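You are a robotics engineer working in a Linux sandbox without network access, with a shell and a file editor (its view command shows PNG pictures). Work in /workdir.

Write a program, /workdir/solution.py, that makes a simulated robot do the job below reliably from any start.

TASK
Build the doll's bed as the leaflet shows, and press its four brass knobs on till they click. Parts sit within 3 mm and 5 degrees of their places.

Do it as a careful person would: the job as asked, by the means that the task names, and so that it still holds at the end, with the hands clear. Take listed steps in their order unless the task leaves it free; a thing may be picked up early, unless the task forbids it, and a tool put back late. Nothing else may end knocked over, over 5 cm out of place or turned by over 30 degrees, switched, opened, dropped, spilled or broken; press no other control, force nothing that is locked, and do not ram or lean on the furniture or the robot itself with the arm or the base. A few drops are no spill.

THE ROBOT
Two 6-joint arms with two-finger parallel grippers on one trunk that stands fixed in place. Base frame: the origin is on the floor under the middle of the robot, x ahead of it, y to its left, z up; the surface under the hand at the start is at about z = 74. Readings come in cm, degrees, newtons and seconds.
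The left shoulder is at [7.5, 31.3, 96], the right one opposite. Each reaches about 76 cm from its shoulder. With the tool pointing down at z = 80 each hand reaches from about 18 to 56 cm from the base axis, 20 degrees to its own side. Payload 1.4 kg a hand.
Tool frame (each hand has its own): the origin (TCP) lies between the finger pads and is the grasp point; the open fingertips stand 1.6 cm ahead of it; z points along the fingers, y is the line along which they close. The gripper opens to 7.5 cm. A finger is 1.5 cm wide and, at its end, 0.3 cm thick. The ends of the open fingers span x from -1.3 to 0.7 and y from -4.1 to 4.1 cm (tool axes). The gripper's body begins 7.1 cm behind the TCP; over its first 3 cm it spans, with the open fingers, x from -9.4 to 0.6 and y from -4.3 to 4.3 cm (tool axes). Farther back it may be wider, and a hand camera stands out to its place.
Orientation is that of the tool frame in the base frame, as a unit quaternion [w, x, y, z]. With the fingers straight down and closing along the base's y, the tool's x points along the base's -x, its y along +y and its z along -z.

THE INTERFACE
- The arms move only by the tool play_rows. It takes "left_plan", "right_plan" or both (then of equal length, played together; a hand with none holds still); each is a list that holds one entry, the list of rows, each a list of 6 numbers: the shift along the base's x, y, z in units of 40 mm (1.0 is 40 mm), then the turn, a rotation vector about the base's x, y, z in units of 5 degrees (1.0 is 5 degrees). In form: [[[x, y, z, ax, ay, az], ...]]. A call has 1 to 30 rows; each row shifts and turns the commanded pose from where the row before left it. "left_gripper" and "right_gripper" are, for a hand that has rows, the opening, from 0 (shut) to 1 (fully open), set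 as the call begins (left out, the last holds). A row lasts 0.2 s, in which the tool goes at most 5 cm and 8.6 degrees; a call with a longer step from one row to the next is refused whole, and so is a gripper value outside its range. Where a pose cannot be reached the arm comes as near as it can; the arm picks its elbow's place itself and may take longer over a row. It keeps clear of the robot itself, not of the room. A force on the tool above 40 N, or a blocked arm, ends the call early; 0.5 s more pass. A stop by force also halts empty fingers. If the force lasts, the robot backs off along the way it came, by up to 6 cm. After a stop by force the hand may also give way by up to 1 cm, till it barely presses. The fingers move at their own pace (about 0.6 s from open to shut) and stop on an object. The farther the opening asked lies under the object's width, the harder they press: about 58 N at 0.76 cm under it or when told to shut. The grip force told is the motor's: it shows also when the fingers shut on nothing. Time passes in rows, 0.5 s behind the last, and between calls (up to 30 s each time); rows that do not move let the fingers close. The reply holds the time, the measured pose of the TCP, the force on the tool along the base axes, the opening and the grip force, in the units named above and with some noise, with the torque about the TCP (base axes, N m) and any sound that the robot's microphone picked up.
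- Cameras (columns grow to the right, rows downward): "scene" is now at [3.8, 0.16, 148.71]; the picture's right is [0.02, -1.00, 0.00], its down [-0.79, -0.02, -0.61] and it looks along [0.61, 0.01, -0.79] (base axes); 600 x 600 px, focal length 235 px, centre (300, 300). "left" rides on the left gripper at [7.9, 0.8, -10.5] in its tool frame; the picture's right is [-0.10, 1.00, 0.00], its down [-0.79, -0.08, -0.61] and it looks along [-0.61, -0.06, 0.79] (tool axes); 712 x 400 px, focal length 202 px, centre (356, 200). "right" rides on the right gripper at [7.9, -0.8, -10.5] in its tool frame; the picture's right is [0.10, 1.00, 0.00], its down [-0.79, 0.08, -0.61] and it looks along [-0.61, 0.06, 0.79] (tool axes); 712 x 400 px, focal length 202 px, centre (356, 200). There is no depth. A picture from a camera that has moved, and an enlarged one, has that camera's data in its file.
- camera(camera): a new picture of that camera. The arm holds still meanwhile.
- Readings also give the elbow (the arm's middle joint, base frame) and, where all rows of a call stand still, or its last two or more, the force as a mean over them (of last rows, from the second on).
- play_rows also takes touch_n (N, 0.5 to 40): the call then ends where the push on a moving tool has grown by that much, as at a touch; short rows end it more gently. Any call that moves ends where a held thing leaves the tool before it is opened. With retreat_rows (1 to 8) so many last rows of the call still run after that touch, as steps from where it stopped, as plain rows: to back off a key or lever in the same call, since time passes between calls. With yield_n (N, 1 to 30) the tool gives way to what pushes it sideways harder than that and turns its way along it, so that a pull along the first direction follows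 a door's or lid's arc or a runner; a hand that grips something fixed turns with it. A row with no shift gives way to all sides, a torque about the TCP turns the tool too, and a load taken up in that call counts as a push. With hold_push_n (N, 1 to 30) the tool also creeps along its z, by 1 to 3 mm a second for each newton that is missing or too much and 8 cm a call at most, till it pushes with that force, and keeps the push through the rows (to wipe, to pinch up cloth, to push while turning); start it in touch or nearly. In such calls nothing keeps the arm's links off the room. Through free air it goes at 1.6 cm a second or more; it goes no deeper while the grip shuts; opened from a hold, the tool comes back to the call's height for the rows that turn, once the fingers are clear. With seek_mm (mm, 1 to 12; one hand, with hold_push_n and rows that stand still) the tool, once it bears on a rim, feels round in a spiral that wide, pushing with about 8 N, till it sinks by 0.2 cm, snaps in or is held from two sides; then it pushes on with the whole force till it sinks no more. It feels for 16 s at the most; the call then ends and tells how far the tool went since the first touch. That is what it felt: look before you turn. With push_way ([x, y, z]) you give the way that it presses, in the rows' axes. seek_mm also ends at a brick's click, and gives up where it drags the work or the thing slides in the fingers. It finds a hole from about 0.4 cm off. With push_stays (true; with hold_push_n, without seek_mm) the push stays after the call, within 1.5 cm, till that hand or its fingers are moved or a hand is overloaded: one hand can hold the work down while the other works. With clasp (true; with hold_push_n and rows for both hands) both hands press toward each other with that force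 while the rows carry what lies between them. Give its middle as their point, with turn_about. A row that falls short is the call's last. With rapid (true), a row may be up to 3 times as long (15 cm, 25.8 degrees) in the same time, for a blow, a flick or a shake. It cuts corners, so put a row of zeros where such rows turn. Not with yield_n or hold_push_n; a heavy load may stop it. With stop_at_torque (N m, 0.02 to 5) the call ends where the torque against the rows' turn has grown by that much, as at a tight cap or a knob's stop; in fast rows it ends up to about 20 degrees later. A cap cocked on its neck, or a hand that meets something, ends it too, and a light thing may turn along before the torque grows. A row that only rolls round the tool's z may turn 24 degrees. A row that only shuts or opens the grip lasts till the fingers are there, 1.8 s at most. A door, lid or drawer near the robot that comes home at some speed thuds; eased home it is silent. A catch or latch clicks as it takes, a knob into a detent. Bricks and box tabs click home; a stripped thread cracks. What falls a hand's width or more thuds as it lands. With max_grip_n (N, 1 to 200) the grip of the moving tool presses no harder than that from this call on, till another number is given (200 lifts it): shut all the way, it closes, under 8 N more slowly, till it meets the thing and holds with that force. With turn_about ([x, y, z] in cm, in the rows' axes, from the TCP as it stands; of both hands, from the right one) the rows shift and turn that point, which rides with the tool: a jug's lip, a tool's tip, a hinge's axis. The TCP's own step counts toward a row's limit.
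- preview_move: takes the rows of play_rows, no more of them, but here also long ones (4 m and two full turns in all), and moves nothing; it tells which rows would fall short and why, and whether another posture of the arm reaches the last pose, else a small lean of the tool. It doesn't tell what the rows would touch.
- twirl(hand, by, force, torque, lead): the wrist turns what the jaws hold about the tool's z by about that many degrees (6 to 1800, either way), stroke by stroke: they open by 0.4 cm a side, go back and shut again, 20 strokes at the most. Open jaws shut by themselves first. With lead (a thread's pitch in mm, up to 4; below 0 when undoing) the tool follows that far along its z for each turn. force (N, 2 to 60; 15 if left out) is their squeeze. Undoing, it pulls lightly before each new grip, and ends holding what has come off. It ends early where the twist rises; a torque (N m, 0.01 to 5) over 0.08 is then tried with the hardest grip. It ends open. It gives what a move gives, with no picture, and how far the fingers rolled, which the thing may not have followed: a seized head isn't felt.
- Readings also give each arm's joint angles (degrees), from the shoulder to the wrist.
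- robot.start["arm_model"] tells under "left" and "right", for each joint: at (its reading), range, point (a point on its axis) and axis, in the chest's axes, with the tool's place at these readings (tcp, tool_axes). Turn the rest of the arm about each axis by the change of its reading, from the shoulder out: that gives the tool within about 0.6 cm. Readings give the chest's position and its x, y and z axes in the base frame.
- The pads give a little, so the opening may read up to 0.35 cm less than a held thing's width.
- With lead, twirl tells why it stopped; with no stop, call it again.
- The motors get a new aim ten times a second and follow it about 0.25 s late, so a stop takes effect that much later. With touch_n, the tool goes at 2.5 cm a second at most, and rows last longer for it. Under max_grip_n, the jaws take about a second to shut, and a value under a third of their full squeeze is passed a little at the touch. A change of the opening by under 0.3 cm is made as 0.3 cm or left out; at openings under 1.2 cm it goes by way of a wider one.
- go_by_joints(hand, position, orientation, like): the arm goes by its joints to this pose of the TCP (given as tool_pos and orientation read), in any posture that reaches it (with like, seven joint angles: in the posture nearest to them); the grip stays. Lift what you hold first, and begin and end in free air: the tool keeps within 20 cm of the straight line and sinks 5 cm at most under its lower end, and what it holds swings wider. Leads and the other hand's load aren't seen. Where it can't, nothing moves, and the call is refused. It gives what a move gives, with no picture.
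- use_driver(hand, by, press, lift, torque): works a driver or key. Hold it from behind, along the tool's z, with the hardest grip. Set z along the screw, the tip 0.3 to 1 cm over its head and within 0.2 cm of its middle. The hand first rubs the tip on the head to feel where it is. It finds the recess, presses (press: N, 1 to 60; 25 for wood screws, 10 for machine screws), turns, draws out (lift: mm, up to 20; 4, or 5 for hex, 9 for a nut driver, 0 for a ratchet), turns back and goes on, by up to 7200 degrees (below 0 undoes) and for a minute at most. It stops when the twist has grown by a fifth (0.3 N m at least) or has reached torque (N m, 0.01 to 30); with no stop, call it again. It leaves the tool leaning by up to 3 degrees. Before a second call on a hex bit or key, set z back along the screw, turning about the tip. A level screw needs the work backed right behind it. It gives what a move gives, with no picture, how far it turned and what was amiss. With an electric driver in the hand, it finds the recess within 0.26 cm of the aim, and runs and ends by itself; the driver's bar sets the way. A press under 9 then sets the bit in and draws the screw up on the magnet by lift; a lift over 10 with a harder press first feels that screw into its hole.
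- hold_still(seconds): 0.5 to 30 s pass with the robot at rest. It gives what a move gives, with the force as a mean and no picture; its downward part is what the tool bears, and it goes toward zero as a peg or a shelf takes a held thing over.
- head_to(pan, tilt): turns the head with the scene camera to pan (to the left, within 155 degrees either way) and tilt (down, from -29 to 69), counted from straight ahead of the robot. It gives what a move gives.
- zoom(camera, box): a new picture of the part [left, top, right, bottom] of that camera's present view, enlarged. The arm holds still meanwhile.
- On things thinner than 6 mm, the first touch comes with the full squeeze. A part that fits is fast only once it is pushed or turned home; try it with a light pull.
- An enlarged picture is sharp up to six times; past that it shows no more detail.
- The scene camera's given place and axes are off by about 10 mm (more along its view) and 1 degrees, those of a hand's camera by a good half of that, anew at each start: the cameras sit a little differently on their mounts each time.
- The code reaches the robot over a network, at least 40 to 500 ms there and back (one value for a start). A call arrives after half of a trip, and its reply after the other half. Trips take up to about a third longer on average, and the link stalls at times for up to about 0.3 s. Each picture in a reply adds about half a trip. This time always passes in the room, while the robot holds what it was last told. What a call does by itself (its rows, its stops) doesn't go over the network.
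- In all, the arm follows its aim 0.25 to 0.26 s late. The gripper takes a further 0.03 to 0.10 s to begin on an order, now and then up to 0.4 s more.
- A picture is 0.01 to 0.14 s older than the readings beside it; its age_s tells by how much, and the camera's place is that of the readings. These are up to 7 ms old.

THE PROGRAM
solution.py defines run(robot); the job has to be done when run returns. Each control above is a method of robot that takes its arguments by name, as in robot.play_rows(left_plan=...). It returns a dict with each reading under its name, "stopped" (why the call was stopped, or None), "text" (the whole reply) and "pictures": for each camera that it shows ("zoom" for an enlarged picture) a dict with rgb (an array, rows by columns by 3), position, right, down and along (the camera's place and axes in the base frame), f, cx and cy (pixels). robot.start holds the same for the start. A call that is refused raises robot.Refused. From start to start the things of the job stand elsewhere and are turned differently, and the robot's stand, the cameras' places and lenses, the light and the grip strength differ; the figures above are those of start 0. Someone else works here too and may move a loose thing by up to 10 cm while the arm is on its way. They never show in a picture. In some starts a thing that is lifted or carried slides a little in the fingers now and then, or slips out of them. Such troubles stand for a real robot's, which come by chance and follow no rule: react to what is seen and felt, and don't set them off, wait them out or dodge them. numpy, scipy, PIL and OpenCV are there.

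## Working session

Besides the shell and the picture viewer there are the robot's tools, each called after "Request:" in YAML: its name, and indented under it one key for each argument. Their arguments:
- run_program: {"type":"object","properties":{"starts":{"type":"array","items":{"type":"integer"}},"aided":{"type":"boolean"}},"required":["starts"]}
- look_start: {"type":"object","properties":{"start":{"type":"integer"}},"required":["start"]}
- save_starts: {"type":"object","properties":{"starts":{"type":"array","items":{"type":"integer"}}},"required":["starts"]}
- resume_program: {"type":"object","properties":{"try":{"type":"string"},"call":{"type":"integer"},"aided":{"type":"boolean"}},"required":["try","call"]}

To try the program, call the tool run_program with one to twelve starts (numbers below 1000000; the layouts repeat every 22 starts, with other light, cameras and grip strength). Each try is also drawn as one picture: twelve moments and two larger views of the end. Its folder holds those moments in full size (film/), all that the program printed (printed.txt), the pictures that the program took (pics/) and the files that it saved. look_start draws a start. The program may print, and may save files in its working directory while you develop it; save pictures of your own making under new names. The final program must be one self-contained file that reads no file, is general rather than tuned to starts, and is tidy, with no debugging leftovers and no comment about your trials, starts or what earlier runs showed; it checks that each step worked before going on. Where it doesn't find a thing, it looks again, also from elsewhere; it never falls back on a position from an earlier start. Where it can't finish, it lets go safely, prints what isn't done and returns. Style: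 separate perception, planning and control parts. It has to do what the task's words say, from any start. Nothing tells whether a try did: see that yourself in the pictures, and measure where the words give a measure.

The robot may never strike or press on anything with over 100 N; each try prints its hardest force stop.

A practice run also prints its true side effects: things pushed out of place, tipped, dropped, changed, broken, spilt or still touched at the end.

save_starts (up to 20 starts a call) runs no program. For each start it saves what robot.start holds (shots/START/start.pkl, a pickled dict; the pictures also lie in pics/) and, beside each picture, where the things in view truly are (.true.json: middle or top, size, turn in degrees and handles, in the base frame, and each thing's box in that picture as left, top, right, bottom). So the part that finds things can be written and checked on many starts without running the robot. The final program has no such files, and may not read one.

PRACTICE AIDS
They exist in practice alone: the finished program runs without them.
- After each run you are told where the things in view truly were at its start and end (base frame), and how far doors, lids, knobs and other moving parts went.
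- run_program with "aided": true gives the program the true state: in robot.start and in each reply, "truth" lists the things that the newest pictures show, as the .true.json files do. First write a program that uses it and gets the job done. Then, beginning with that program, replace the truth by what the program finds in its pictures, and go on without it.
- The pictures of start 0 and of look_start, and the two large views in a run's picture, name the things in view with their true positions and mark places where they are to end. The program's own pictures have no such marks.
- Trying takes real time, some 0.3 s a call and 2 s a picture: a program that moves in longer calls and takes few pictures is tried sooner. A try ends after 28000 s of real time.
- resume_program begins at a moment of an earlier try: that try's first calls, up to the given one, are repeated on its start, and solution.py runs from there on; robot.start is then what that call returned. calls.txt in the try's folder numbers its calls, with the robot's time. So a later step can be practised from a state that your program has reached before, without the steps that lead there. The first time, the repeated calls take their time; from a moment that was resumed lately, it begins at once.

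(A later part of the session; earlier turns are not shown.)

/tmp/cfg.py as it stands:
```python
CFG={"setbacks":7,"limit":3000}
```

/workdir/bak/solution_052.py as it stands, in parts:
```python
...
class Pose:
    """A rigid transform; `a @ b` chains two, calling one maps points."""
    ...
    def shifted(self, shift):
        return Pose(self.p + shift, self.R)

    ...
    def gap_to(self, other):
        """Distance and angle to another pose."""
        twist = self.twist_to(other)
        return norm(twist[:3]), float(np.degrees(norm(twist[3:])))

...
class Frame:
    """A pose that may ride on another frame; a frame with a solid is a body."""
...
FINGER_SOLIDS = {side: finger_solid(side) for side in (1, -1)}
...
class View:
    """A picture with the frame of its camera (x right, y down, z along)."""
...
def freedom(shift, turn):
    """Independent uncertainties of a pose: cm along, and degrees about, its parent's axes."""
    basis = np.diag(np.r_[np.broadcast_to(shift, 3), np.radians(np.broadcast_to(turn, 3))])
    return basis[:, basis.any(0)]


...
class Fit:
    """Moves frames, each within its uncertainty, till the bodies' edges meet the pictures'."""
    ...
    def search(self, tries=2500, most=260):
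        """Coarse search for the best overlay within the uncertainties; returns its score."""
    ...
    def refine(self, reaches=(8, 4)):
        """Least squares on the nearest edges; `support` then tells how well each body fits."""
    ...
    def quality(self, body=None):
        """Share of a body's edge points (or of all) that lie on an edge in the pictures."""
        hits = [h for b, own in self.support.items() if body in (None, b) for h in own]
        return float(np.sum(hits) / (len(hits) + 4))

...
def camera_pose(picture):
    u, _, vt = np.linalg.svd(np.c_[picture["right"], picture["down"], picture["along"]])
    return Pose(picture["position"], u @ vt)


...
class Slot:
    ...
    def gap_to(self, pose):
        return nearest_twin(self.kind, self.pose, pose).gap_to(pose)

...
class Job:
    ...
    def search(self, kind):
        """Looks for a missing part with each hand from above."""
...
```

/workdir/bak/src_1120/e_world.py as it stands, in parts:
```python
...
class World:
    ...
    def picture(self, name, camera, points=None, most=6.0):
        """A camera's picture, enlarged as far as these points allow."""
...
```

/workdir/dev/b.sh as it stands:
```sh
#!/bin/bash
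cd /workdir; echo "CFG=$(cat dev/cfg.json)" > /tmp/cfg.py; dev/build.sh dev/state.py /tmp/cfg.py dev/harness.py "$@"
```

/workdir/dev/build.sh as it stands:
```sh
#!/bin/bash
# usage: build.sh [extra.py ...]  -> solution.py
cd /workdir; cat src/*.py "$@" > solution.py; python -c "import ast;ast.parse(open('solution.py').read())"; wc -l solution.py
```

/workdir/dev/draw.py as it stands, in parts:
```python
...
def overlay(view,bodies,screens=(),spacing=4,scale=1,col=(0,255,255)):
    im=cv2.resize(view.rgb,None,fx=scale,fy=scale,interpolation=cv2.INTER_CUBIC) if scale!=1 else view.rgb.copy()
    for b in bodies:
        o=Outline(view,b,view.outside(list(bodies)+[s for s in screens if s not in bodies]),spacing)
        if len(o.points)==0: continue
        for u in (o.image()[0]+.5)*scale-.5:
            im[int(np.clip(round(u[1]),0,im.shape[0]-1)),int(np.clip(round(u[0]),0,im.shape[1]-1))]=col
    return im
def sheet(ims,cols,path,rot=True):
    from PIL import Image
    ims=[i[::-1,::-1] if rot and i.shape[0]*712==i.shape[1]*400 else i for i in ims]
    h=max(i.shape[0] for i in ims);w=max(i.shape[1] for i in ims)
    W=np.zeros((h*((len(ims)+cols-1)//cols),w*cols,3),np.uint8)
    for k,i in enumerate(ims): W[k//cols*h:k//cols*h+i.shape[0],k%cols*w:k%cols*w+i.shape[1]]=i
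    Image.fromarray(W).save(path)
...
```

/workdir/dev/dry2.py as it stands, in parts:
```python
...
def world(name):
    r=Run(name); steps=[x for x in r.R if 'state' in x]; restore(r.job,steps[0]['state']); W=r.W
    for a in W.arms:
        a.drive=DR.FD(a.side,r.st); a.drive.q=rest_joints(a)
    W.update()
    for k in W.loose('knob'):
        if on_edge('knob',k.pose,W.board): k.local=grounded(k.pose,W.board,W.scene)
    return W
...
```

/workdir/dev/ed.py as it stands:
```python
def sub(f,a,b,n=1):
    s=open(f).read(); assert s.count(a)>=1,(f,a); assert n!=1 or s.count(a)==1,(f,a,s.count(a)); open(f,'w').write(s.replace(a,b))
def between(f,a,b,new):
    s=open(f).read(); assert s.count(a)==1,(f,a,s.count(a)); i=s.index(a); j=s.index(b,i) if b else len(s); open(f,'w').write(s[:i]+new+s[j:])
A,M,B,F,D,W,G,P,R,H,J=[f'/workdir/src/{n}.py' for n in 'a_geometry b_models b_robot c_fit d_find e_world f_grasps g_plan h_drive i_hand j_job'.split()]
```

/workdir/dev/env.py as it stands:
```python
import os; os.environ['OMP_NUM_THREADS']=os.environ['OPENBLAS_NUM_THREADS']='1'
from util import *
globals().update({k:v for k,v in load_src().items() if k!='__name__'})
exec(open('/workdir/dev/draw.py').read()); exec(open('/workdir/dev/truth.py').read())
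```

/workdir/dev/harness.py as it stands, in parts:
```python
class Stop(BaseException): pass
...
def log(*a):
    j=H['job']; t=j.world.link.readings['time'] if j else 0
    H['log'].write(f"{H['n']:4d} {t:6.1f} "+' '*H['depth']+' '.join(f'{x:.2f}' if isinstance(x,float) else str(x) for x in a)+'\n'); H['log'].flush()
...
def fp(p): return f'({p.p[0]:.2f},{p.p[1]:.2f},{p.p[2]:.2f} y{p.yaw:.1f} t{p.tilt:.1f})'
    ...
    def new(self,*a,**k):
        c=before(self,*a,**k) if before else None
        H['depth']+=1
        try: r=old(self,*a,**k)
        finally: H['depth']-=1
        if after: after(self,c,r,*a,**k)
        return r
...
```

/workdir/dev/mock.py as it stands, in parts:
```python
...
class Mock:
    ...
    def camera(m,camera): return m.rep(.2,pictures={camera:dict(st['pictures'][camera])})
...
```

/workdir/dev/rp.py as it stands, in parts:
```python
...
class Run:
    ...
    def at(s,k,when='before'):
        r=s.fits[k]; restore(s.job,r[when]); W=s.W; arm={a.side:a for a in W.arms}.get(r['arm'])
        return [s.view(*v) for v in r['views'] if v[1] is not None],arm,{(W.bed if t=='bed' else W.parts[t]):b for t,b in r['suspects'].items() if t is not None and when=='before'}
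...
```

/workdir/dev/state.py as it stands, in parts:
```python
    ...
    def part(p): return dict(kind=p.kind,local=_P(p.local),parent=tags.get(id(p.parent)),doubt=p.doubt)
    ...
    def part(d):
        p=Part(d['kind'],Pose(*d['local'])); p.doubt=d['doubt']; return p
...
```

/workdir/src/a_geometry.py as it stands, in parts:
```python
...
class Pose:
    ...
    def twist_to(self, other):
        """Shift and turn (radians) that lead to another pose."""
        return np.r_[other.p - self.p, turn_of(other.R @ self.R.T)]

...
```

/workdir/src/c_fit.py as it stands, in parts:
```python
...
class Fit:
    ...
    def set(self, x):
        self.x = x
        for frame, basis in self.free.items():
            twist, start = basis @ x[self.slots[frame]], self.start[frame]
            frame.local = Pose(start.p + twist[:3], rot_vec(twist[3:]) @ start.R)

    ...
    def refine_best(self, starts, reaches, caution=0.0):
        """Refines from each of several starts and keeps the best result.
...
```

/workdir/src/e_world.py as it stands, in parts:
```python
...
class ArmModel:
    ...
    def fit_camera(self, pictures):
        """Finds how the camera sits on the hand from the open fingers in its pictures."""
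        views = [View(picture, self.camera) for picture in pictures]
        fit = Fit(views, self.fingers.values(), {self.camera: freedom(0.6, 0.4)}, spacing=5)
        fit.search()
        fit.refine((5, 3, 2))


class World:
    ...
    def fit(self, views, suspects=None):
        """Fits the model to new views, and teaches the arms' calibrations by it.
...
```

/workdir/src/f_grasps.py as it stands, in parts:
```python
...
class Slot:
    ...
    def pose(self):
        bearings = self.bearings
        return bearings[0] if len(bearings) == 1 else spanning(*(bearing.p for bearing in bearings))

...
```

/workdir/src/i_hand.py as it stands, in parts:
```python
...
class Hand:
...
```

View /workdir/runs/053_start214/film.png

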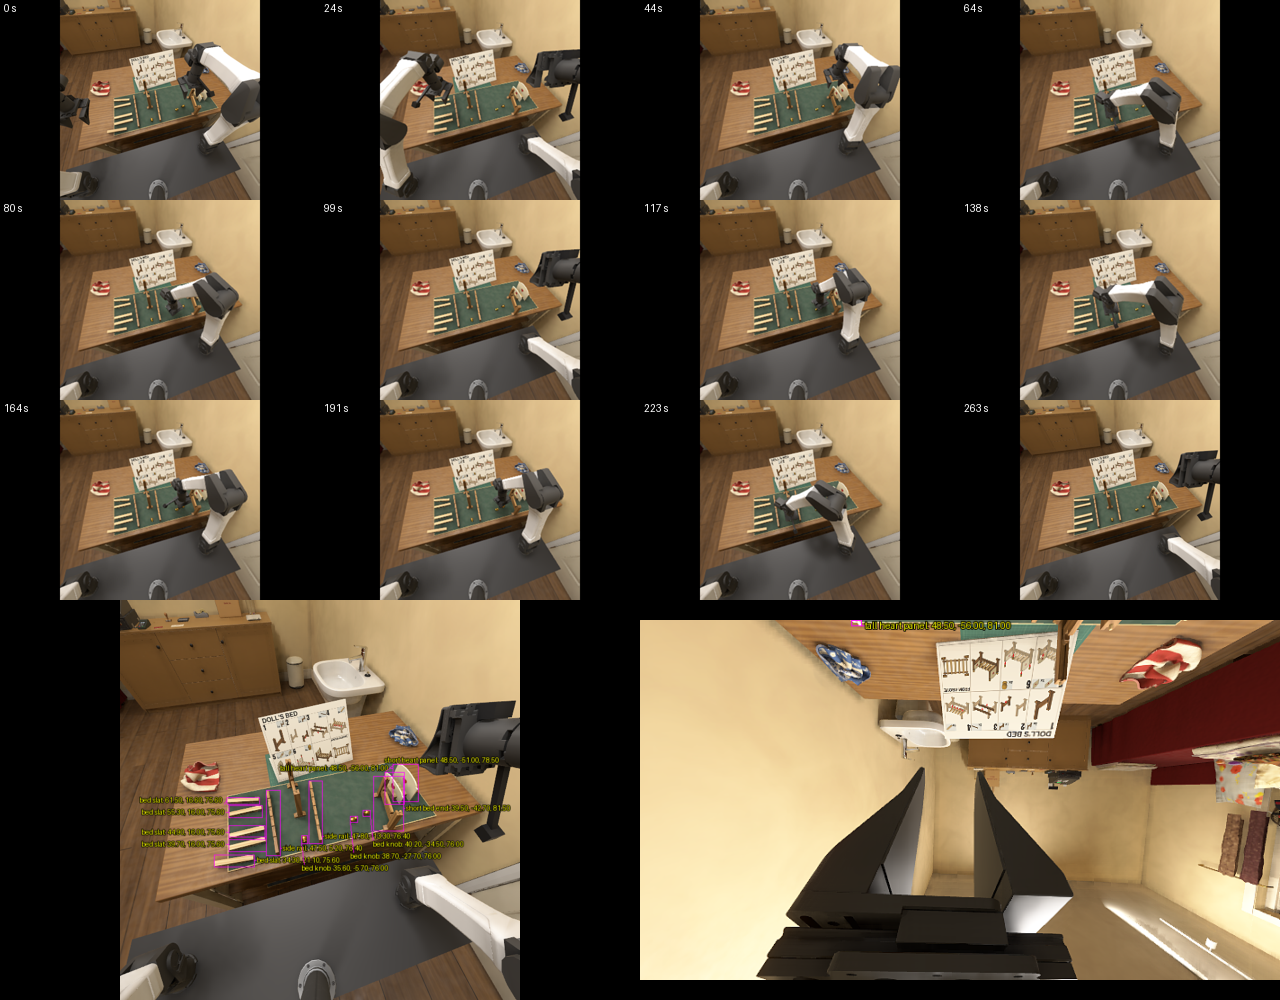

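```bash
cd /workdir; python - <<'E'
from PIL import Image, ImageDraw
names=['000_right','019_right','022_right','025_right','026_zoom','041_right']
W,H=640,360
im=Image.new('RGB',(W*2,H*3))
for k,n in enumerate(names):
    p=Image.open(f'runs/053_start214/pics/{n}.png').convert('RGB'); p.thumbnail((W,H)); ImageDraw.Draw(p).text((4,4),n,fill=(255,0,255)); im.paste(p,(k%2*W,k//2*H))
im.save('/tmp/m.png')
E
cat dev/harness.py | cut -c1-220; cat dev/cfg.json
```

```text
class Stop(BaseException): pass
H=dict(n=0,pics=0,depth=0,t0=time.time(),limit=1e9,job=None,fits=0)
def log(*a):
    j=H['job']; t=j.world.link.readings['time'] if j else 0
    H['log'].write(f"{H['n']:4d} {t:6.1f} "+' '*H['depth']+' '.join(f'{x:.2f}' if isinstance(x,float) else str(x) for x in a)+'\n'); H['log'].flush()
def rec(**k): pickle.dump(dict(n=H['n'],**k),H['rec']); H['rec'].flush()
def fp(p): return f'({p.p[0]:.2f},{p.p[1]:.2f},{p.p[2]:.2f} y{p.yaw:.1f} t{p.tilt:.1f})'
def hook(cls,name,before=None,after=None):
    old=getattr(cls,name)
    def new(self,*a,**k):
        c=before(self,*a,**k) if before else None
        H['depth']+=1
        try: r=old(self,*a,**k)
        finally: H['depth']-=1
        if after: after(self,c,r,*a,**k)
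        return r
    setattr(cls,name,new)
def install():
    np.set_printoptions(precision=2,suppress=True,linewidth=250)
    H['log']=open('log.txt','w'); H['rec']=open('rec.pkl','wb')
    def call_b(s,name,**k):
        if s.readings['time']>H['limit']: raise Stop()
    def call_a(s,c,r,name,**k):
        H['n']+=1
        odd=[l for l in r['text'].split('\n') if not l.startswith(('time','left_','right_','chest','head pan','left joints','right joints','stops so far')) and l.strip()]
        if name in('camera','zoom'):
            for p in r['pictures'].values(): p['rgb']=np.ascontiguousarray(p['rgb']); H.setdefault('ids',{})[id(p['rgb'])]=(H['pics'],{q:v for q,v in p.items() if q!='rgb'}); H['pics']+=1
            odd=[l for l in odd if 'ound' in l or 'hear' in l]
        if odd or r['stopped']: log('!!',name,r['stopped'],' | '.join(odd)[:300])
    hook(Link,'call',call_b,call_a)
    def fol_a(s,c,r,path,*a,**k):
        rec(t='move',side=s.side,q0=c[0],lead=c[1],goal=path[-1],prev=path[-3:],rows=len(path),q=s.q,F=s.reading('contact_force'),T=s.reading('wrist_torque'))
        log('mv',s.side[0],len(path),'d',path[-1]-c[0],'e',s.q-path[-1])
    hook(Drive,'follow',lambda s,*a,**k:(s.q,dict(zip((1,-1),s.leads(a[0][-1])))),fol_a)
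    hook(Drive,'grip',None,lambda s,c,r,o:log('grip',float(o),'->',s.reading('width')))
    def tag(f):
        W=H['job'].world
        return 'bed' if f is W.bed else W.parts.index(f) if f in W.parts else None
    def vtag(v):
        W=H['job'].world; cams={id(W.scene):'scene',**{id(a.camera):a.side for a in W.arms}}
        return (cams[id(v.camera)],*H['ids'].get(id(v.rgb),(None,None)))
    def fit_b(s,views,suspects=None):
        s.update(); return snap(H['job']),{f:f.pose for f in [*(suspects or {}),*[a.tool for a in s.arms if any(v.camera is a.camera for v in views)]]},{tag(f):b for f,b in (suspects or {}).items()},list(s.parts),time.pr
    def fit_a(s,c,r,views,suspects=None):
        rec(t='fit',k=H['fits'],before=c[0],after=snap(H['job']),views=[vtag(v) for v in views],arm=vtag(views[0])[0],suspects=c[2]); 
        o=f"FIT#{H['fits']} v{len(views)} q{r.quality():.2f}"; H['fits']+=1
        for f,p in c[1].items():
            g=c[5][f].gap_to(f.local) if f in c[5] else p.gap_to(f.pose)
            o+=f" | {getattr(f,'kind','bed' if f is s.bed else 'tool')} {g[0]:.2f},{g[1]:.1f}"+(f" q{r.quality(f):.2f}/{r.seen(f)} {fp(f.pose)}" if f.solid else '')
        poor=[f'{p.kind}{fp(p.pose)}q{r.quality(p):.2f}/{r.seen(p)}' for p in s.parts if r.seen(p)>=10 and r.quality(p)<.4]; S=H['job'].planner.slots
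        if s.bed in (suspects or {}) and S[0].part: o+=' | T'+fp(S[0].part.pose)+(f' S{S[1].pose.inv(S[1].part.pose.p)[:2]} {wrap(S[1].part.pose.yaw-S[0].part.pose.yaw,180):.1f}' if S[1].part else '')
        log(o,('POOR '+str(poor)) if poor else '',f'{time.process_time()-c[4]:.1f}s')
    hook(World,'forget',lambda s,p:log('FORGET',p.kind,fp(p.pose)))
    hook(World,'survey',lambda s:log('SURVEY'))
    hook(Planner,'lookout',None,lambda s,c,r,*a:log('lookout',r))
    def play_a(s,c,r,aims,opening=None,**k):
        if H.get('pressing') is not None: log('newtons',k.get('hold_push_n',0)); log('bear lead',s.aim-s.q,'dq',s.q-H['pressing'],'F',s.reading('contact_force'),r)
    hook(Drive,'play',None,play_a)
    def bd_a(s,*a): log('bear lead',s.aim-s.q,'dq',s.q-H['pressing'],'F',s.reading('contact_force')); H.update(pressing=None)
    hook(Drive,'bear_down',lambda s,*a:H.update(pressing=s.q),bd_a)
    hook(World,'fit',fit_b,fit_a)
    def truth(kind=None):
        T=H['job'].world.link.readings.get('truth') or []; T=T['things'] if isinstance(T,dict) else T
        return T
    def near_truth(part):
        if part is None: return ''
        T=[t for t in truth() if part.family in t['name']]
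        if not T: return ''
        t=min(T,key=lambda t:norm(np.array(t['centre'])-part.middle)); return f"T{t['centre']} y{t['yaw']} t{t['tilt']} d{np.array(t['centre'])-part.middle}"
    H['near_truth']=near_truth
    def insp_a(s,c,r,part,arm):
        g=c.gap_to(nearest_twin(part.kind,part.pose,c)); log('inspect',r,part.kind,fp(part.pose),f'moved {g[0]:.2f},{g[1]:.0f}',near_truth(part)); rec(t='inspect',after=snap(H['job']),pics=H['pics'])
    hook(World,'inspect',lambda s,part,arm:part.pose,insp_a)
    hook(World,'confirm',None,lambda s,c,r,part,slot,arm:log('CONFIRM',r,slot.name,fp(part.pose),'slot',fp(slot.pose),near_truth(part),*([slot._offsets(part.pose).ravel()]+[near_truth(u.part) for u in slot.supports] if p
    hook(World,'find_missing',lambda s,*a,**k:list(s.parts),lambda s,c,r,*a,**k:len(c)!=len(s.parts) and log('found',[p.kind+fp(p.pose) for p in s.parts if p not in c]))
    hook(Hand,'steer',lambda s,b,g,k,above=0.,**kw:log('steer',s._miss(b,g,k,above)[1].round(1)),lambda s,c,r,b,g,k,above=0.,**kw:r and log('steered',r,s._miss(b,g,k,above)[1].round(1)))
    def study_a(s,c,r,slot):
        p=s.load; G=[s._gate(slot)]; log('study off',*[((joint_points(p.kind,p.pose)-joint_points(p.kind,g))@g.R).ravel() for g in G],near_truth(p),*[near_truth(u.part) for u in slot.supports])
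    hook(Hand,'_study',None,study_a)
    hook(Hand,'_enter',None,lambda s,c,r,*a:log('ENTER',r))
    hook(RailSlot,'shunt',None,lambda s,c,r,p,h:log('SLIDE',tuple(map(int,h)),r,s._offsets(p).ravel()))
    hook(Hand,'shunt',lambda s,c,slot:log('SHUNT',c.arm.side,f'lean {np.degrees(np.arccos(-c.pick.R[2,2])):.0f}'))
    hook(Hand,'_dip',None,lambda s,c,r,b,l:log('dip',float(b.pose.p[2]-l)))
    hook(World,'slippage',None,lambda s,c,r,p,f:r and log('GRIP',p.kind,float(r)))
    hook(Planner,'choose_site',None,lambda s,c,r:log('SITE',fp(s.world.bed.pose)))
    hook(Hand,'_drag',lambda s,d:s.arm.tool.pose,lambda s,c,r,d:log('DRAG',d,s.arm.tool.pose.p-c.p))
    hook(Drive,'anchor',lambda s,q:s.q,lambda s,c,r,q:log('anchor',s.side[0],s.q-c))
    hook(Hand,'_roomiest',None,lambda s,c,r,*a:log('room',float(r[0]),float(r[1])))
    for n in('fill','shunt','square','press','take_stock'): hook(Job,n,lambda s,*a,n=n:(rec(t='step',state=snap(s)),log('----',n,*[x.name for x in a])))
    def stage_b(s,slot):
        if s.stage>=H.get('stage',99): raise Stop()
    hook(Job,'fill',stage_b)
    hook(Job,'move',lambda s,c,slot:log('MOVE',c.part.kind,fp(c.part.pose),'->',slot.name if c.settled is None else 'park',fp(c.release),c.arm.side,f'cost {c.cost:.1f} rough {c.grasp.rough} lean {np.degrees(np.arccos(-c.
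    hook(Hand,'press',lambda s,c,e:log('PRESS',fp(c.part.pose),c.arm.side,f'lean {np.degrees(np.arccos(-c.pick.R[2,2])):.0f}'),lambda s,c,r,*a:log('PRESSED',s.world.link.clicks))
    hook(Hand,'square',lambda s,c,slot:log('SQUARE',c.part.kind,c.arm.side,float(skew(slot))))
    oi=Setback.__init__
    def init(s,*a): oi(s,*a); log('SETBACK',*a)
    Setback.__init__=init
    import sys
    def pr(*a):
        e=sys.exc_info()[1]
        if e is not None and not isinstance(e,Setback): log('EXC',traceback.format_exc())
    globals()['print']=pr
def run(robot):
    import builtins
    install(); cfg=CFG; H['limit']=cfg.get('limit',1e9); H['stage']=cfg.get('stage',99); out=''
    try:
        if cfg.get('resume'):
            d,n=cfg['resume']; d='/workdir/runs/'+d; st=pickle.load(open(d+'/start.pkl','rb')); now=dict(robot.start)
            job=Job(FakeRobot(st)); job.world.link.robot=robot; H['job']=job; H['n']=n
            restore(job,[r for r in records(d) if r['t']=='step' and r['n']==n][-1]['state']); job.prepare=lambda:None
        else:
            st=dict(robot.start); job=H['job']=Job(robot)
        pickle.dump(st,open('start.pkl','wb')); log('cwd',os.getcwd())
        out=experiment(job,cfg)
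    except Stop: out='stopped'
    except Exception: log(traceback.format_exc()); out=traceback.format_exc()[-200:]
    rec(t='end',state=snap(H['job'])); log('END',out)
    builtins.print(out,f"calls {H['n']} pics {H['pics']} real {time.time()-H['t0']:.0f} cpu {time.process_time():.0f}")
def experiment(job,cfg):
    Job.SETBACKS=cfg.get('setbacks',Job.SETBACKS)
    if any(h.load is not None for h in job.hands.values()): job.take_stock()
    job.build(); job.withdraw(); return f'undone {job.undone()[:2]}'
{"setbacks":7,"limit":3000}
```

View /tmp/m.png

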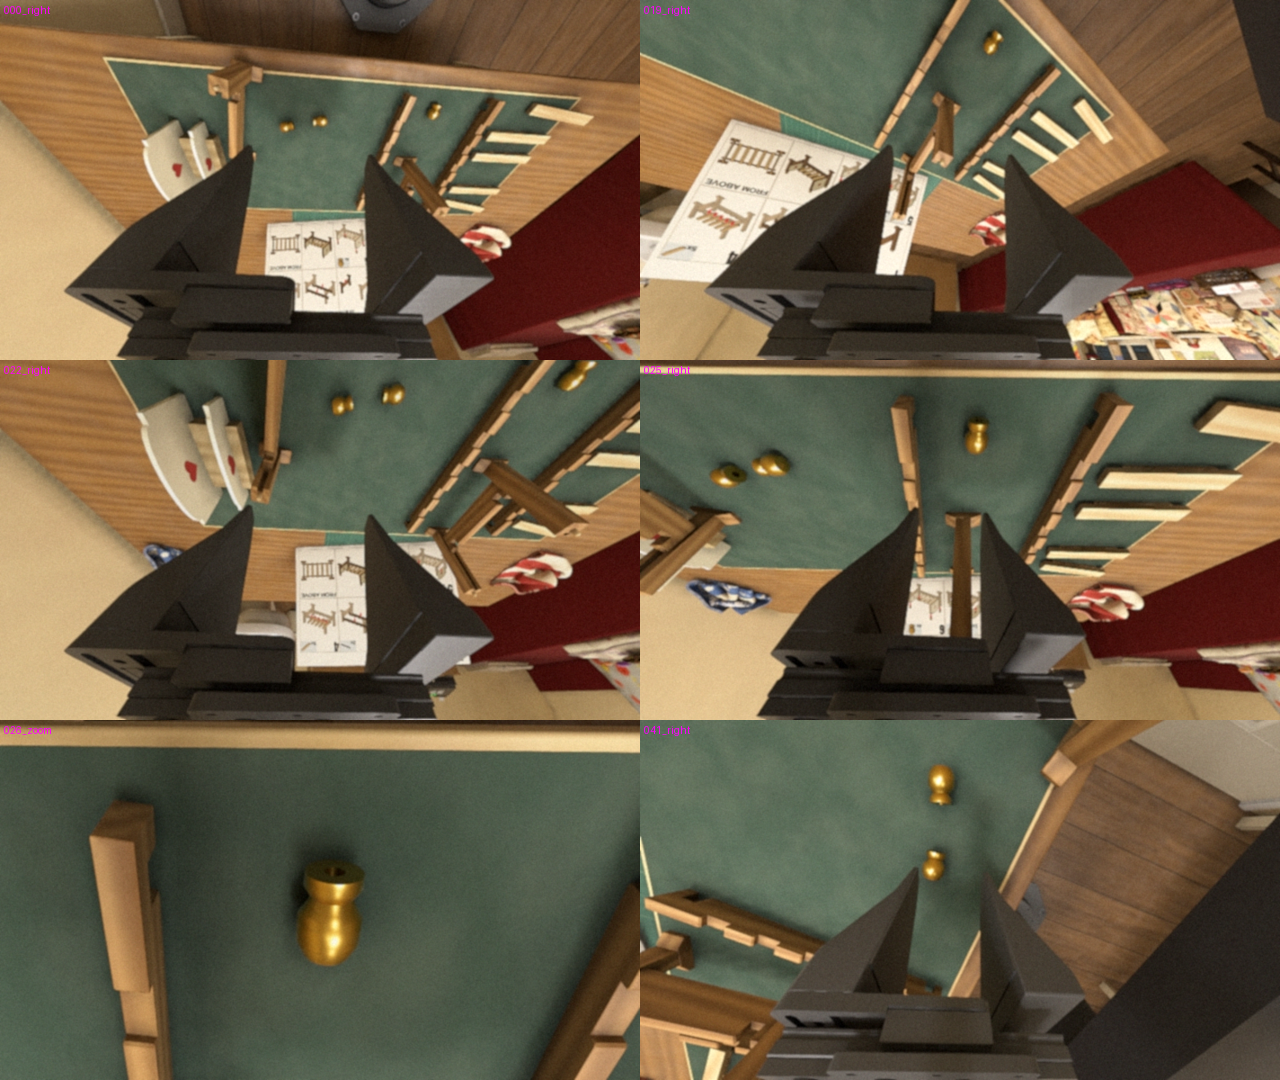

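```bash
cd /workdir; echo '{"setbacks":1,"limit":3000}' > dev/cfg.json; bash dev/b.sh; cat dev/rp.py | cut -c1-200
```

```text
3481 solution.py
import sys; sys.path.insert(0,'/workdir/dev')
from env import *
exec(open('/workdir/dev/state.py').read())
class Run:
    def __init__(s,name):
        s.d='/workdir/runs/'+name; s.st=pickle.load(open(s.d+'/start.pkl','rb')); s.R=records(s.d); s.job=Job(FakeRobot(s.st)); s.W=s.job.world
        s.files=[f for f in sorted(glob.glob(s.d+'/pics/*.png'),key=lambda f:int(os.path.basename(f).split('_')[0])) if not os.path.basename(f).startswith('000')]
        s.cams={'scene':s.W.scene,**{a.side:a.camera for a in s.W.arms}}; s.fits={r['k']:r for r in s.R if r['t']=='fit'}
    def view(s,cam,i,meta=None): return View({**load_pic(s.files[i]),**(meta or {})},s.cams[cam])
    def at(s,k,when='before'):
        r=s.fits[k]; restore(s.job,r[when]); W=s.W; arm={a.side:a for a in W.arms}.get(r['arm'])
        return [s.view(*v) for v in r['views'] if v[1] is not None],arm,{(W.bed if t=='bed' else W.parts[t]):b for t,b in r['suspects'].items() if t is not None and when=='before'}
    def draw(s,V,scale=1): return [overlay(v,s.W.things+[s.W.board],s.W.screens,4,scale) for v in V]
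if __name__=='__main__':
    r=Run(sys.argv[1]); ims=[]
    for k in sys.argv[2:]:
        k,*sel=k.split(':'); V,a,S=r.at(int(k.rstrip('b')),'before' if k[-1]=='b' else 'after'); ims+=r.draw([V[int(i)] for i in sel] if sel else V)
    sheet(ims,2 if len(ims)!=3 else 3,'/tmp/l.png')
```

Request:
run_program:
  starts: [214]
  aided: true

```text
start 214: the program ran to its end; ended at 96 s after 37 calls; force stops 0; side effects: none; picture: runs/054_start214/film.png
truly, at the start (base frame, cm): short bed end middle [39.5, -42.7, 81.5], turned 78.0 degrees; side rail middle [47.8, -13.3, 76.4], turned 174.0 degrees; side rail middle [47.5, 5.2, 76.4], turned 0.0 degrees; bed slat middle [34.3, 21.1, 75.6], turned 84.0 degrees; bed slat middle [39.7, 16.0, 75.6], turned -90.0 degrees; bed slat middle [44.9, 16.0, 75.6], turned -90.0 degrees; bed slat middle [61.5, 16.6, 75.6], turned 79.0 degrees; bed slat middle [55.3, 16.0, 75.6], turned -90.0 degrees; tall heart panel middle [48.5, -56.0, 81.0], turned -90.0 degrees; short heart panel middle [48.5, -51.0, 78.5], turned -90.0 degrees; bed knob middle [35.5, -5.4, 76.0], turned 178.0 degrees; bed knob middle [40.4, -34.4, 76.0], turned 106.0 degrees; bed knob middle [38.8, -27.6, 76.0], turned -82.0 degrees; green felt board middle [49.0, -20.0, 74.4], turned -90.0 degrees; panel holder middle [48.5, -53.5, 76.3], turned -90.0 degrees; tall bed end middle [56.0, -6.5, 83.5], turned -90.0 degrees
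truly, at the end (base frame, cm): short bed end middle [39.5, -42.7, 81.5], turned 78.0 degrees; side rail middle [47.8, -13.3, 76.4], turned 174.0 degrees; side rail middle [47.5, 5.2, 76.4], turned 0.0 degrees; bed slat middle [34.3, 21.1, 75.6], turned 84.0 degrees; bed slat middle [39.7, 16.0, 75.6], turned -90.0 degrees; bed slat middle [44.9, 16.0, 75.6], turned -90.0 degrees; bed slat middle [61.5, 16.6, 75.6], turned 79.0 degrees; bed slat middle [55.3, 16.0, 75.6], turned -90.0 degrees; tall heart panel middle [48.5, -56.0, 81.0], turned -90.0 degrees; short heart panel middle [48.5, -51.0, 78.5], turned -90.0 degrees; bed knob middle [35.5, -5.4, 76.0], turned 178.0 degrees; bed knob middle [40.4, -34.4, 76.0], turned 106.0 degrees; bed knob middle [38.8, -27.6, 76.0], turned -82.0 degrees
undone ["the tall end isn't in", "the short end isn't in"] calls 37 pics 16 real 88 cpu 18
```

```bash
cd /workdir; cut -c1-260 runs/054_start214/log.txt | grep -v " mv " ; python dev/rp.py 054_start214 2 3 4
```

```text
   0    0.0 cwd /workdir/runs/054_start214
   1    1.1 anchor l [-0.01 -7.79 -0.65  0.22  0.03 -0.04]
   3    5.8 anchor r [ 0.02 -7.53 -0.07 -0.01  0.01  0.05]
   8    9.3 found ['tall end(55.12,-5.10,74.90 y0.6 t0.0)', 'short end(38.88,-41.47,74.90 y168.4 t0.0)', 'tall panel(47.98,-54.67,75.50 y0.5 t0.0)', 'short panel(47.94,-49.67,75.50 y0.6 t0.0)', 'slat(33.10,22.35,74.90 y84.8 t0.0)', 'slat(38.56,17.31,74.90 y90.
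  10   23.3 FIT#0 v1 q0.80 | tool 2.27,5.9  0.3s
  12   27.7 FIT#1 v1 q0.83 | tool 0.24,0.3  0.1s
  15   37.2 FIT#2 v1 q0.80 | tool 3.39,0.9  0.2s
  17   42.2 FIT#3 v1 q0.75 | tool 0.50,0.8  0.2s
  17   42.2 SITE (40.52,-16.22,74.90 y0.5 t0.0)
  17   42.2  ---- fill tall end
  17   42.2   MOVE knob (34.68,-4.53,76.00 y87.6 t88.8) -> park (32.33,-49.81,76.20 y156.5 t90.0) right cost 3.4 rough False lean 16
  19   52.0     FIT#4 v1 q0.78 | tool 1.63,0.3  0.4s
  20   52.0    inspect True knob (34.85,-4.12,76.00 y88.1 t88.9) moved 0.44,1 T[35.5, -5.4, 76.0] y178.0 t90 d[ 0.95 -1.29  0.01]
  20   52.0    room 5.00 1.11
  21   57.6    steer [ 0.5 -0.1  0.5  0.1 -0.1  0.   0.4 -0.1  0.6]
  22   59.2    grip 0.00 -> 0.00
  23   60.7    grip 3.40 -> 3.40
  24   63.2    SETBACK the fingers didn't get the knob
  24   63.2 ---- take_stock
  25   68.4  SURVEY
  29   68.4   FIT#5 v1 q0.85 | bed 0.00,0.0  0.4s
  29   68.4  ---- fill tall end
  29   68.4   MOVE knob (38.04,-26.22,76.00 y-170.0 t92.8) -> park (32.54,-55.16,76.20 y158.9 t90.0) right cost 3.4 rough False lean 18
  31   79.0     FIT#6 v1 q0.69 | tool 2.10,1.3 POOR ['slat(60.38,18.11,74.90 y78.9 t0.0)q0.27/19'] 0.3s
  32   79.0    inspect True knob (38.10,-26.04,76.00 y-171.5 t83.7) moved 0.19,9 T[38.8, -27.6, 76.0] y-82.0 t90 d[ 0.65 -1.27  0.03]
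  32   79.0    room 5.00 1.40
  33   83.6    steer [0.9 0.6 0.3 0.3 0.1 0.  0.9 0.6 0.4]
  34   85.2    grip 0.00 -> 0.00
  35   86.6    grip 3.40 -> 3.40
  36   89.1    SETBACK the fingers didn't get the knob
  37   95.3 END undone ["the tall end isn't in", "the short end isn't in"]
```

View /tmp/l.png

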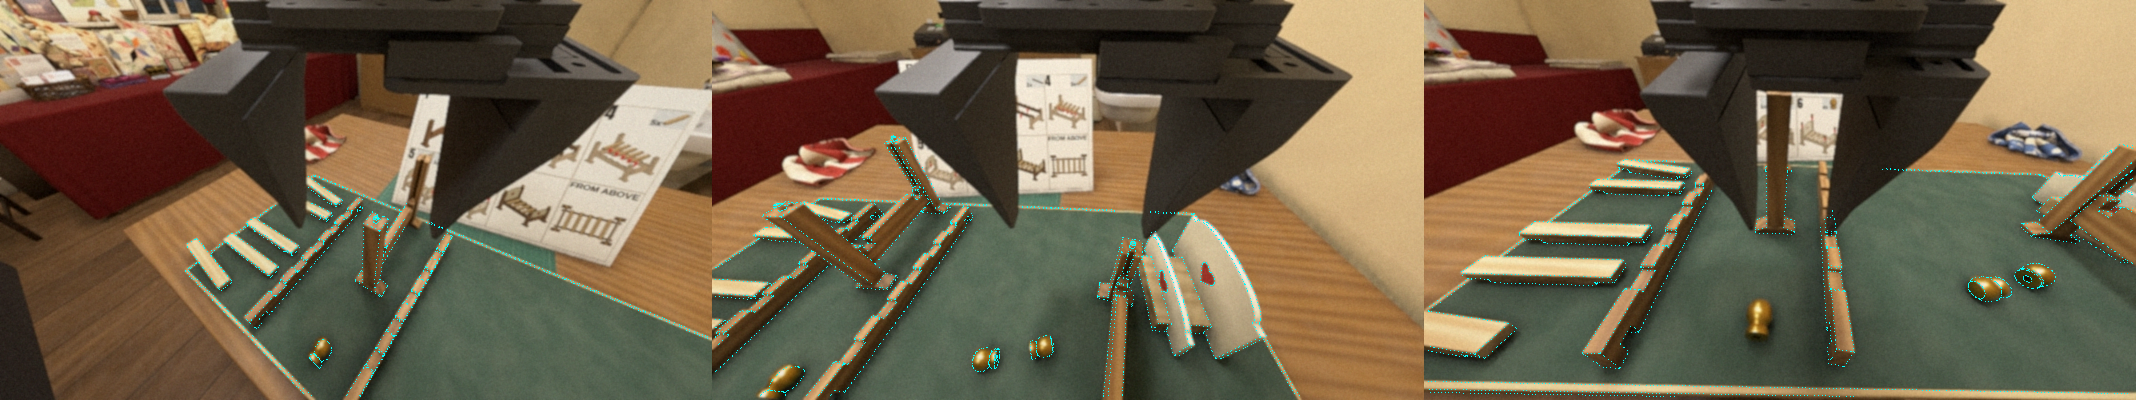

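```bash
cd /workdir; cat dev/draw.py | head -30; cat > dev/cam.py <<'E'
import sys; sys.path.insert(0,'/workdir/dev')
from rp import *
r=Run(sys.argv[1]); nominal={a.side:a.camera.local for a in r.W.arms}
ims=[]
for k in (0,2):
    V,a,S=r.at(k,'after'); print(a.side,(nominal[a.side].twist_to(a.camera.local)*[1,1,1,57.3,57.3,57.3]).round(2))
    ims.append(overlay(V[0],list(a.fingers.values()),[],3,1))
sheet(ims,2,'/tmp/l.png')
E
python dev/cam.py 054_start214
```

```text
def cam_pose(p):
    u,_,vt=np.linalg.svd(np.c_[p['right'],p['down'],p['along']]); return Pose(p['position'],u@vt)
def overlay(view,bodies,screens=(),spacing=4,scale=1,col=(0,255,255)):
    im=cv2.resize(view.rgb,None,fx=scale,fy=scale,interpolation=cv2.INTER_CUBIC) if scale!=1 else view.rgb.copy()
    for b in bodies:
        o=Outline(view,b,view.outside(list(bodies)+[s for s in screens if s not in bodies]),spacing)
        if len(o.points)==0: continue
        for u in (o.image()[0]+.5)*scale-.5:
            im[int(np.clip(round(u[1]),0,im.shape[0]-1)),int(np.clip(round(u[0]),0,im.shape[1]-1))]=col
    return im
def sheet(ims,cols,path,rot=True):
    from PIL import Image
    ims=[i[::-1,::-1] if rot and i.shape[0]*712==i.shape[1]*400 else i for i in ims]
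    h=max(i.shape[0] for i in ims);w=max(i.shape[1] for i in ims)
    W=np.zeros((h*((len(ims)+cols-1)//cols),w*cols,3),np.uint8)
    for k,i in enumerate(ims): W[k//cols*h:k//cols*h+i.shape[0],k%cols*w:k%cols*w+i.shape[1]]=i
    Image.fromarray(W).save(path)
def rectify(view,pose,axis,level,r0,r1,ppc=100,grid=.5):
    a=np.arange(r0[0],r0[1],1/ppc); b=np.arange(r1[1],r1[0],-1/ppc); A,Bq=np.meshgrid(a,b)
    P=np.insert(np.stack([A,Bq],-1),axis,level,axis=-1)
    px=view.project(pose(P))[0].astype(np.float32)
    im=cv2.remap(view.rgb,px,None,cv2.INTER_CUBIC); im=(255*(im/255.)**.7).astype(np.uint8); ov=im.copy()
    for x in np.arange(np.ceil(r0[0]/grid)*grid,r0[1],grid):
        u=int(round((x-r0[0])*ppc)); cv2.line(ov,(u,0),(u,len(b)),(0,255,255),1); cv2.putText(im,'%g'%round(x,2),(u+2,10),0,.35,(255,255,255))
    for y in np.arange(np.ceil(r1[0]/grid)*grid,r1[1],grid):
        u=int(round((r1[1]-y)*ppc)); cv2.line(ov,(0,u),(len(a),u),(0,255,255),1); cv2.putText(im,'%g'%round(y,2),(0,u-2),0,.35,(255,255,255))
    return cv2.addWeighted(im,.65,ov,.35,0)
def resid(fit,view,scale=2,gain=6):
    im=cv2.resize(view.rgb,None,fx=scale,fy=scale,interpolation=cv2.INTER_CUBIC)
    for o in fit.outlines(fit.spacing):
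left [-0.54 -0.44  0.95 -0.66 -0.97 -0.87]
right [-0.32  0.24 -0.49  0.08 -0.38  1.76]
```

View /tmp/l.png

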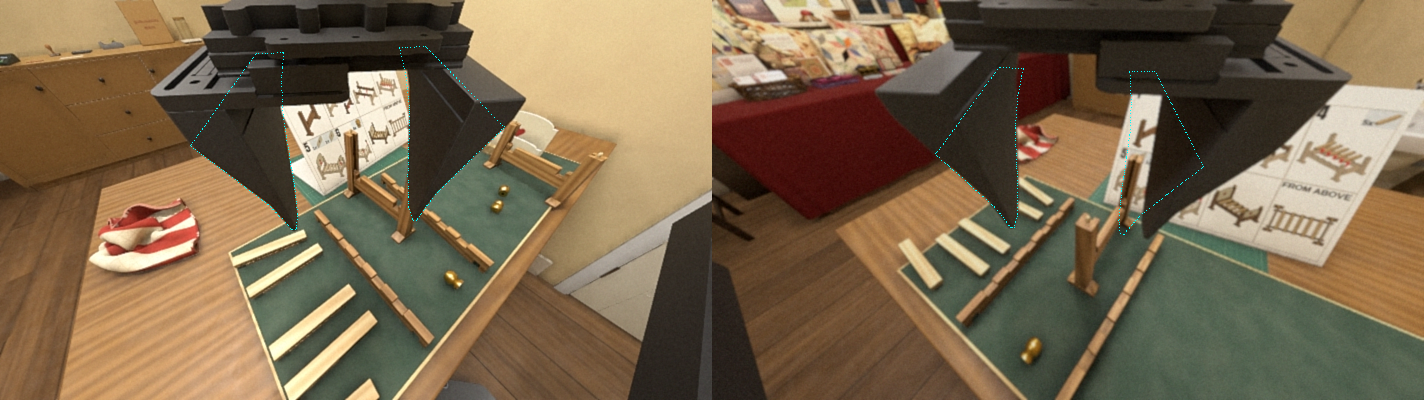

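```bash
cd /workdir; nproc; cat > dev/camall.py <<'E'
import os; os.environ['OMP_NUM_THREADS']=os.environ['OPENBLAS_NUM_THREADS']='1'
import sys,glob,json,time,multiprocessing; sys.path.insert(0,'/workdir/bak')
from solution_052 import *
from PIL import Image
def load(f):
    d=json.load(open(f[:-3]+'json')); d['rgb']=np.array(Image.open(f).convert('RGB')); return d
def nominal(side):
    s=1 if side=='left' else -1
    return camera_pose(dict(position=[7.9,0.8*s,-10.5],right=[-0.1*s,1,0],down=[-0.79,-0.08*s,-0.61],along=[-0.61,-0.06*s,0.79]))
def setup(d,side):
    fs=sorted(glob.glob(f'{d}/pics/*_{side}.png'),key=lambda f:int(os.path.basename(f).split('_')[0]))[:2]
    tool=Frame(Pose()); cam=Frame(nominal(side),tool)
    F=[Frame(Pose((0,s*3.75,0)),tool,solid) for s,solid in FINGER_SOLIDS.items()]
    return [View(load(f),cam) for f in fs],F,cam
def one(a):
    d,side=a; V,F,cam=setup(d,side); N=cam.local; t=time.time()
    f=Fit(V,F,{cam:freedom(0.6,0.4)},spacing=5); f.search(); f.refine((5,3,2)); old=cam.local; q0=f.quality()
    best=[]
    for x,y,z in itertools.product((-1.2,0,1.2),(0,),(-1.2,0,1.2)):
        cam.local=N.shifted(np.array([x,y,z])); f=Fit(V,F,{cam:freedom(0.6,0.4)},spacing=5); f.search(); f.refine((5,3,2)); best.append((f.quality(),cam.local))
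    q,p=max(best,key=first)
    return d.split('/')[-1],side,q0,q,old.gap_to(p),(N.twist_to(p)*[1,1,1,57.3,57.3,57.3]).round(2),time.time()-t,np.round([b[0] for b in best],2)
if __name__=='__main__':
    seen={}
    for d in sorted(glob.glob('/workdir/runs/0[3-5]*_start*')):
        if os.path.exists(d+'/pics/006_scene.png') and glob.glob(d+'/pics/0[12]?_right.png'): seen[d.split('start')[1]]=d
    R=multiprocessing.Pool().map(one,[(d,s) for d in seen.values() for s in('left','right')])
    print(len(R),'old q pct',np.percentile([r[2] for r in R],[0,1,5,50,100]).round(2),'new',np.percentile([r[3] for r in R],[0,1,5,50,100]).round(2))
    print('std',np.std([r[5] for r in R],0).round(2),'max',np.abs([r[5] for r in R]).max(0),'t',np.mean([r[6] for r in R]))
    for r in sorted(R,key=lambda r:-r[4][0])[:6]+sorted(R,key=lambda r:r[3])[:3]: print(r[0],r[1],'%.2f %.2f'%r[2:4],np.round(r[4],2),r[5],r[7])
E
time python dev/camall.py
```

```text
2
188 old q pct [0.48 0.61 0.63 0.68 0.74] new [0.63 0.64 0.65 0.69 0.76]
std [0.53 0.36 0.57 0.37 0.57 0.58] max [1.69 1.03 1.81 1.23 1.92 1.64] t 0.4802290442142081
054_start214 right 0.48 0.73 [2.66 2.37] [-1.69  0.54  1.81 -1.1   0.08 -0.35] [0.47 0.73 0.72 0.49 0.48 0.71 0.49 0.5  0.45]
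042_start110 right 0.73 0.74 [0.4  1.69] [-0.29 -0.02  0.99 -0.36  0.01 -1.03] [0.59 0.73 0.72 0.73 0.73 0.74 0.51 0.74 0.74]
042_start128 right 0.64 0.68 [0.39 1.81] [-0.02  0.03  0.08  0.52 -0.45  0.27] [0.67 0.64 0.65 0.66 0.64 0.65 0.68 0.64 0.67]
042_start118 left 0.65 0.67 [0.37 1.49] [ 0.27 -0.12  0.01  0.63 -0.05 -0.93] [0.67 0.65 0.65 0.66 0.65 0.66 0.65 0.65 0.66]
045_start140 left 0.66 0.67 [0.37 1.46] [ 0.43  0.03 -0.71 -0.26 -0.16 -0.83] [0.67 0.66 0.66 0.66 0.66 0.66 0.66 0.66 0.66]
053_start212 right 0.64 0.67 [0.37 1.59] [ 0.78 -0.2   0.34  0.27 -1.2   0.21] [0.44 0.67 0.64 0.67 0.64 0.64 0.67 0.66 0.66]
046_start144 right 0.61 0.63 [0.12 0.49] [-0.13  0.13  0.03  0.18  0.44 -0.2 ] [0.61 0.63 0.61 0.62 0.61 0.62 0.61 0.62 0.62]
046_start149 right 0.63 0.63 [0.03 0.14] [ 0.03 -0.12  0.19  0.08  1.12 -0.3 ] [0.61 0.63 0.63 0.61 0.63 0.62 0.61 0.61 0.62]
045_start137 right 0.64 0.64 [0.25 1.4 ] [-0.52  0.21  0.36  0.07 -0.69  0.77] [0.64 0.59 0.63 0.64 0.64 0.64 0.64 0.63 0.63]
real	0m50.466s
user	1m35.380s
sys	0m1.410s
```

```bash
cd /workdir; python - <<'E'
import glob
from PIL import Image, ImageDraw
fs=sorted(glob.glob('/workdir/runs/053_start210/pics/*.png'),key=lambda s:int(s.split('/')[-1].split('_')[0]))
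names=[f.split('/')[-1][:-4] for f in fs]
print([n for n in names if 'scene' in n]); i=[k for k,n in enumerate(names) if 'scene' in n][2]
print(names[i-8:i+6])
sel=['008_zoom']+names[i-2:i]+[names[i+2]]
W,H=520,330
im=Image.new('RGB',(W*2,H*2))
for k,n in enumerate(sel):
    p=Image.open(f'runs/053_start210/pics/{n}.png').convert('RGB'); p.thumbnail((W,H)); ImageDraw.Draw(p).text((4,4),n,fill=(255,0,255)); im.paste(p,(k%2*W,k//2*H))
im.save('/tmp/m.png')
E
```

```text
['000_scene', '006_scene', '080_scene', '891_scene', '907_scene', '923_scene', '940_scene', '956_scene', '973_scene', '989_scene']
['031_left', '034_left', '043_right', '044_zoom', '045_zoom', '057_right', '070_left', '071_zoom', '080_scene', '081_zoom', '082_zoom', '083_zoom', '086_right', '087_zoom']
```

View /tmp/m.png

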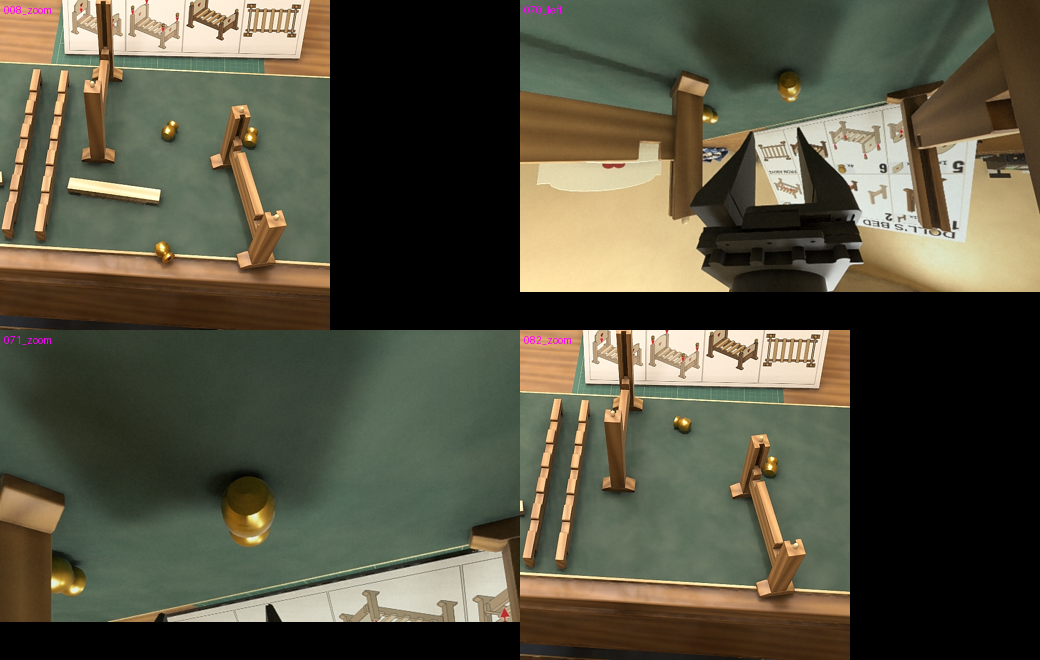

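```bash
cd /workdir; python - <<'E'
import sys; sys.path.insert(0,'dev')
from ed import *
sub(W,"""        fit.search()
        fit.refine((5, 3, 2))
""","""        starts = []
        for x, z in itertools.product((0.0, -2.0, 2.0), repeat=2):
            fit.set(np.array([x, 0, z, 0, 0, 0]))
            fit.search()
            starts.append(fit.x)
        fit.refine_best(starts, (5, 3, 2))
""")
E
cat > /tmp/camchk.py <<'E'
import sys; sys.path.insert(0,'/workdir/dev')
from camall import *
def one(a):
    d,side=a; V,F,cam=setup(d,side); N=cam.local
    f=Fit(V,F,{cam:freedom(0.6,0.4)},spacing=5); f.search(); f.refine((5,3,2)); old=cam.local; q0=f.quality(); cam.local=N
    f=Fit(V,F,{cam:freedom(0.6,0.4)},spacing=5); S=[]
    for x,z in itertools.product((0.,-2.,2.),repeat=2):
        f.set(np.array([x,0,z,0,0,0])); f.search(); S.append(f.x)
    f.refine_best(S,(5,3,2))
    return d.split('/')[-1],side,q0,f.quality(),old.gap_to(cam.local),(N.twist_to(cam.local)*[1,1,1,57.3,57.3,57.3]).round(2)
seen={}
for d in sorted(glob.glob('/workdir/runs/0[3-5]*_start*')):
    if os.path.exists(d+'/pics/006_scene.png') and glob.glob(d+'/pics/0[12]?_right.png'): seen[d.split('start')[1]]=d
R=multiprocessing.Pool().map(one,[(d,s) for d in seen.values() for s in('left','right')])
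print('q',np.percentile([r[3] for r in R],[0,1,5,50,100]).round(2),'change',np.percentile([r[4][0] for r in R],[50,90,99]).round(3))
for r in sorted(R,key=lambda r:-r[4][0])[:5]: print(r[0],r[1],'%.2f %.2f'%r[2:4],np.round(r[4],2),r[5])
E
python /tmp/camchk.py
cat > /tmp/x_peek.py <<'E'

_close=Hand._close_on
def _peek(s,part,grasp,pick):
    if part.kind=='knob' and part.pose.p[0]>55:
        s.world.link.picture(s.arm.side); log('PEEK',H['pics'],H['near_truth'](part),'tool',fp(s.arm.tool.pose),'pick',fp(pick))
    return _close(s,part,grasp,pick)
Hand._close_on=_peek
E
echo '{"setbacks":3,"limit":3000,"stage":2}' > dev/cfg.json; cp -r src /tmp/src_new; cp bak/src_052/e_world.py src/e_world.py; bash dev/b.sh /tmp/x_peek.py; cp /tmp/src_new/e_world.py src/e_world.py
```

```text
q [0.62 0.64 0.65 0.69 0.76] change [0.032 0.246 0.427]
054_start214 right 0.48 0.72 [2.64 1.62] [-1.6   0.71  1.8  -0.51 -0.56  0.18]
035_start102 left 0.68 0.70 [0.54 2.31] [-0.54 -0.18  1.44  0.92  0.41  0.64]
053_start212 right 0.64 0.67 [0.41 1.68] [ 0.78 -0.15  0.31  0.35 -1.11  0.39]
042_start128 right 0.64 0.68 [0.39 1.89] [-0.01  0.02  0.1   0.46 -0.56  0.27]
042_start110 right 0.73 0.74 [0.38 1.64] [-0.29 -0.    0.99 -0.34  0.02 -0.96]
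3488 solution.py
```

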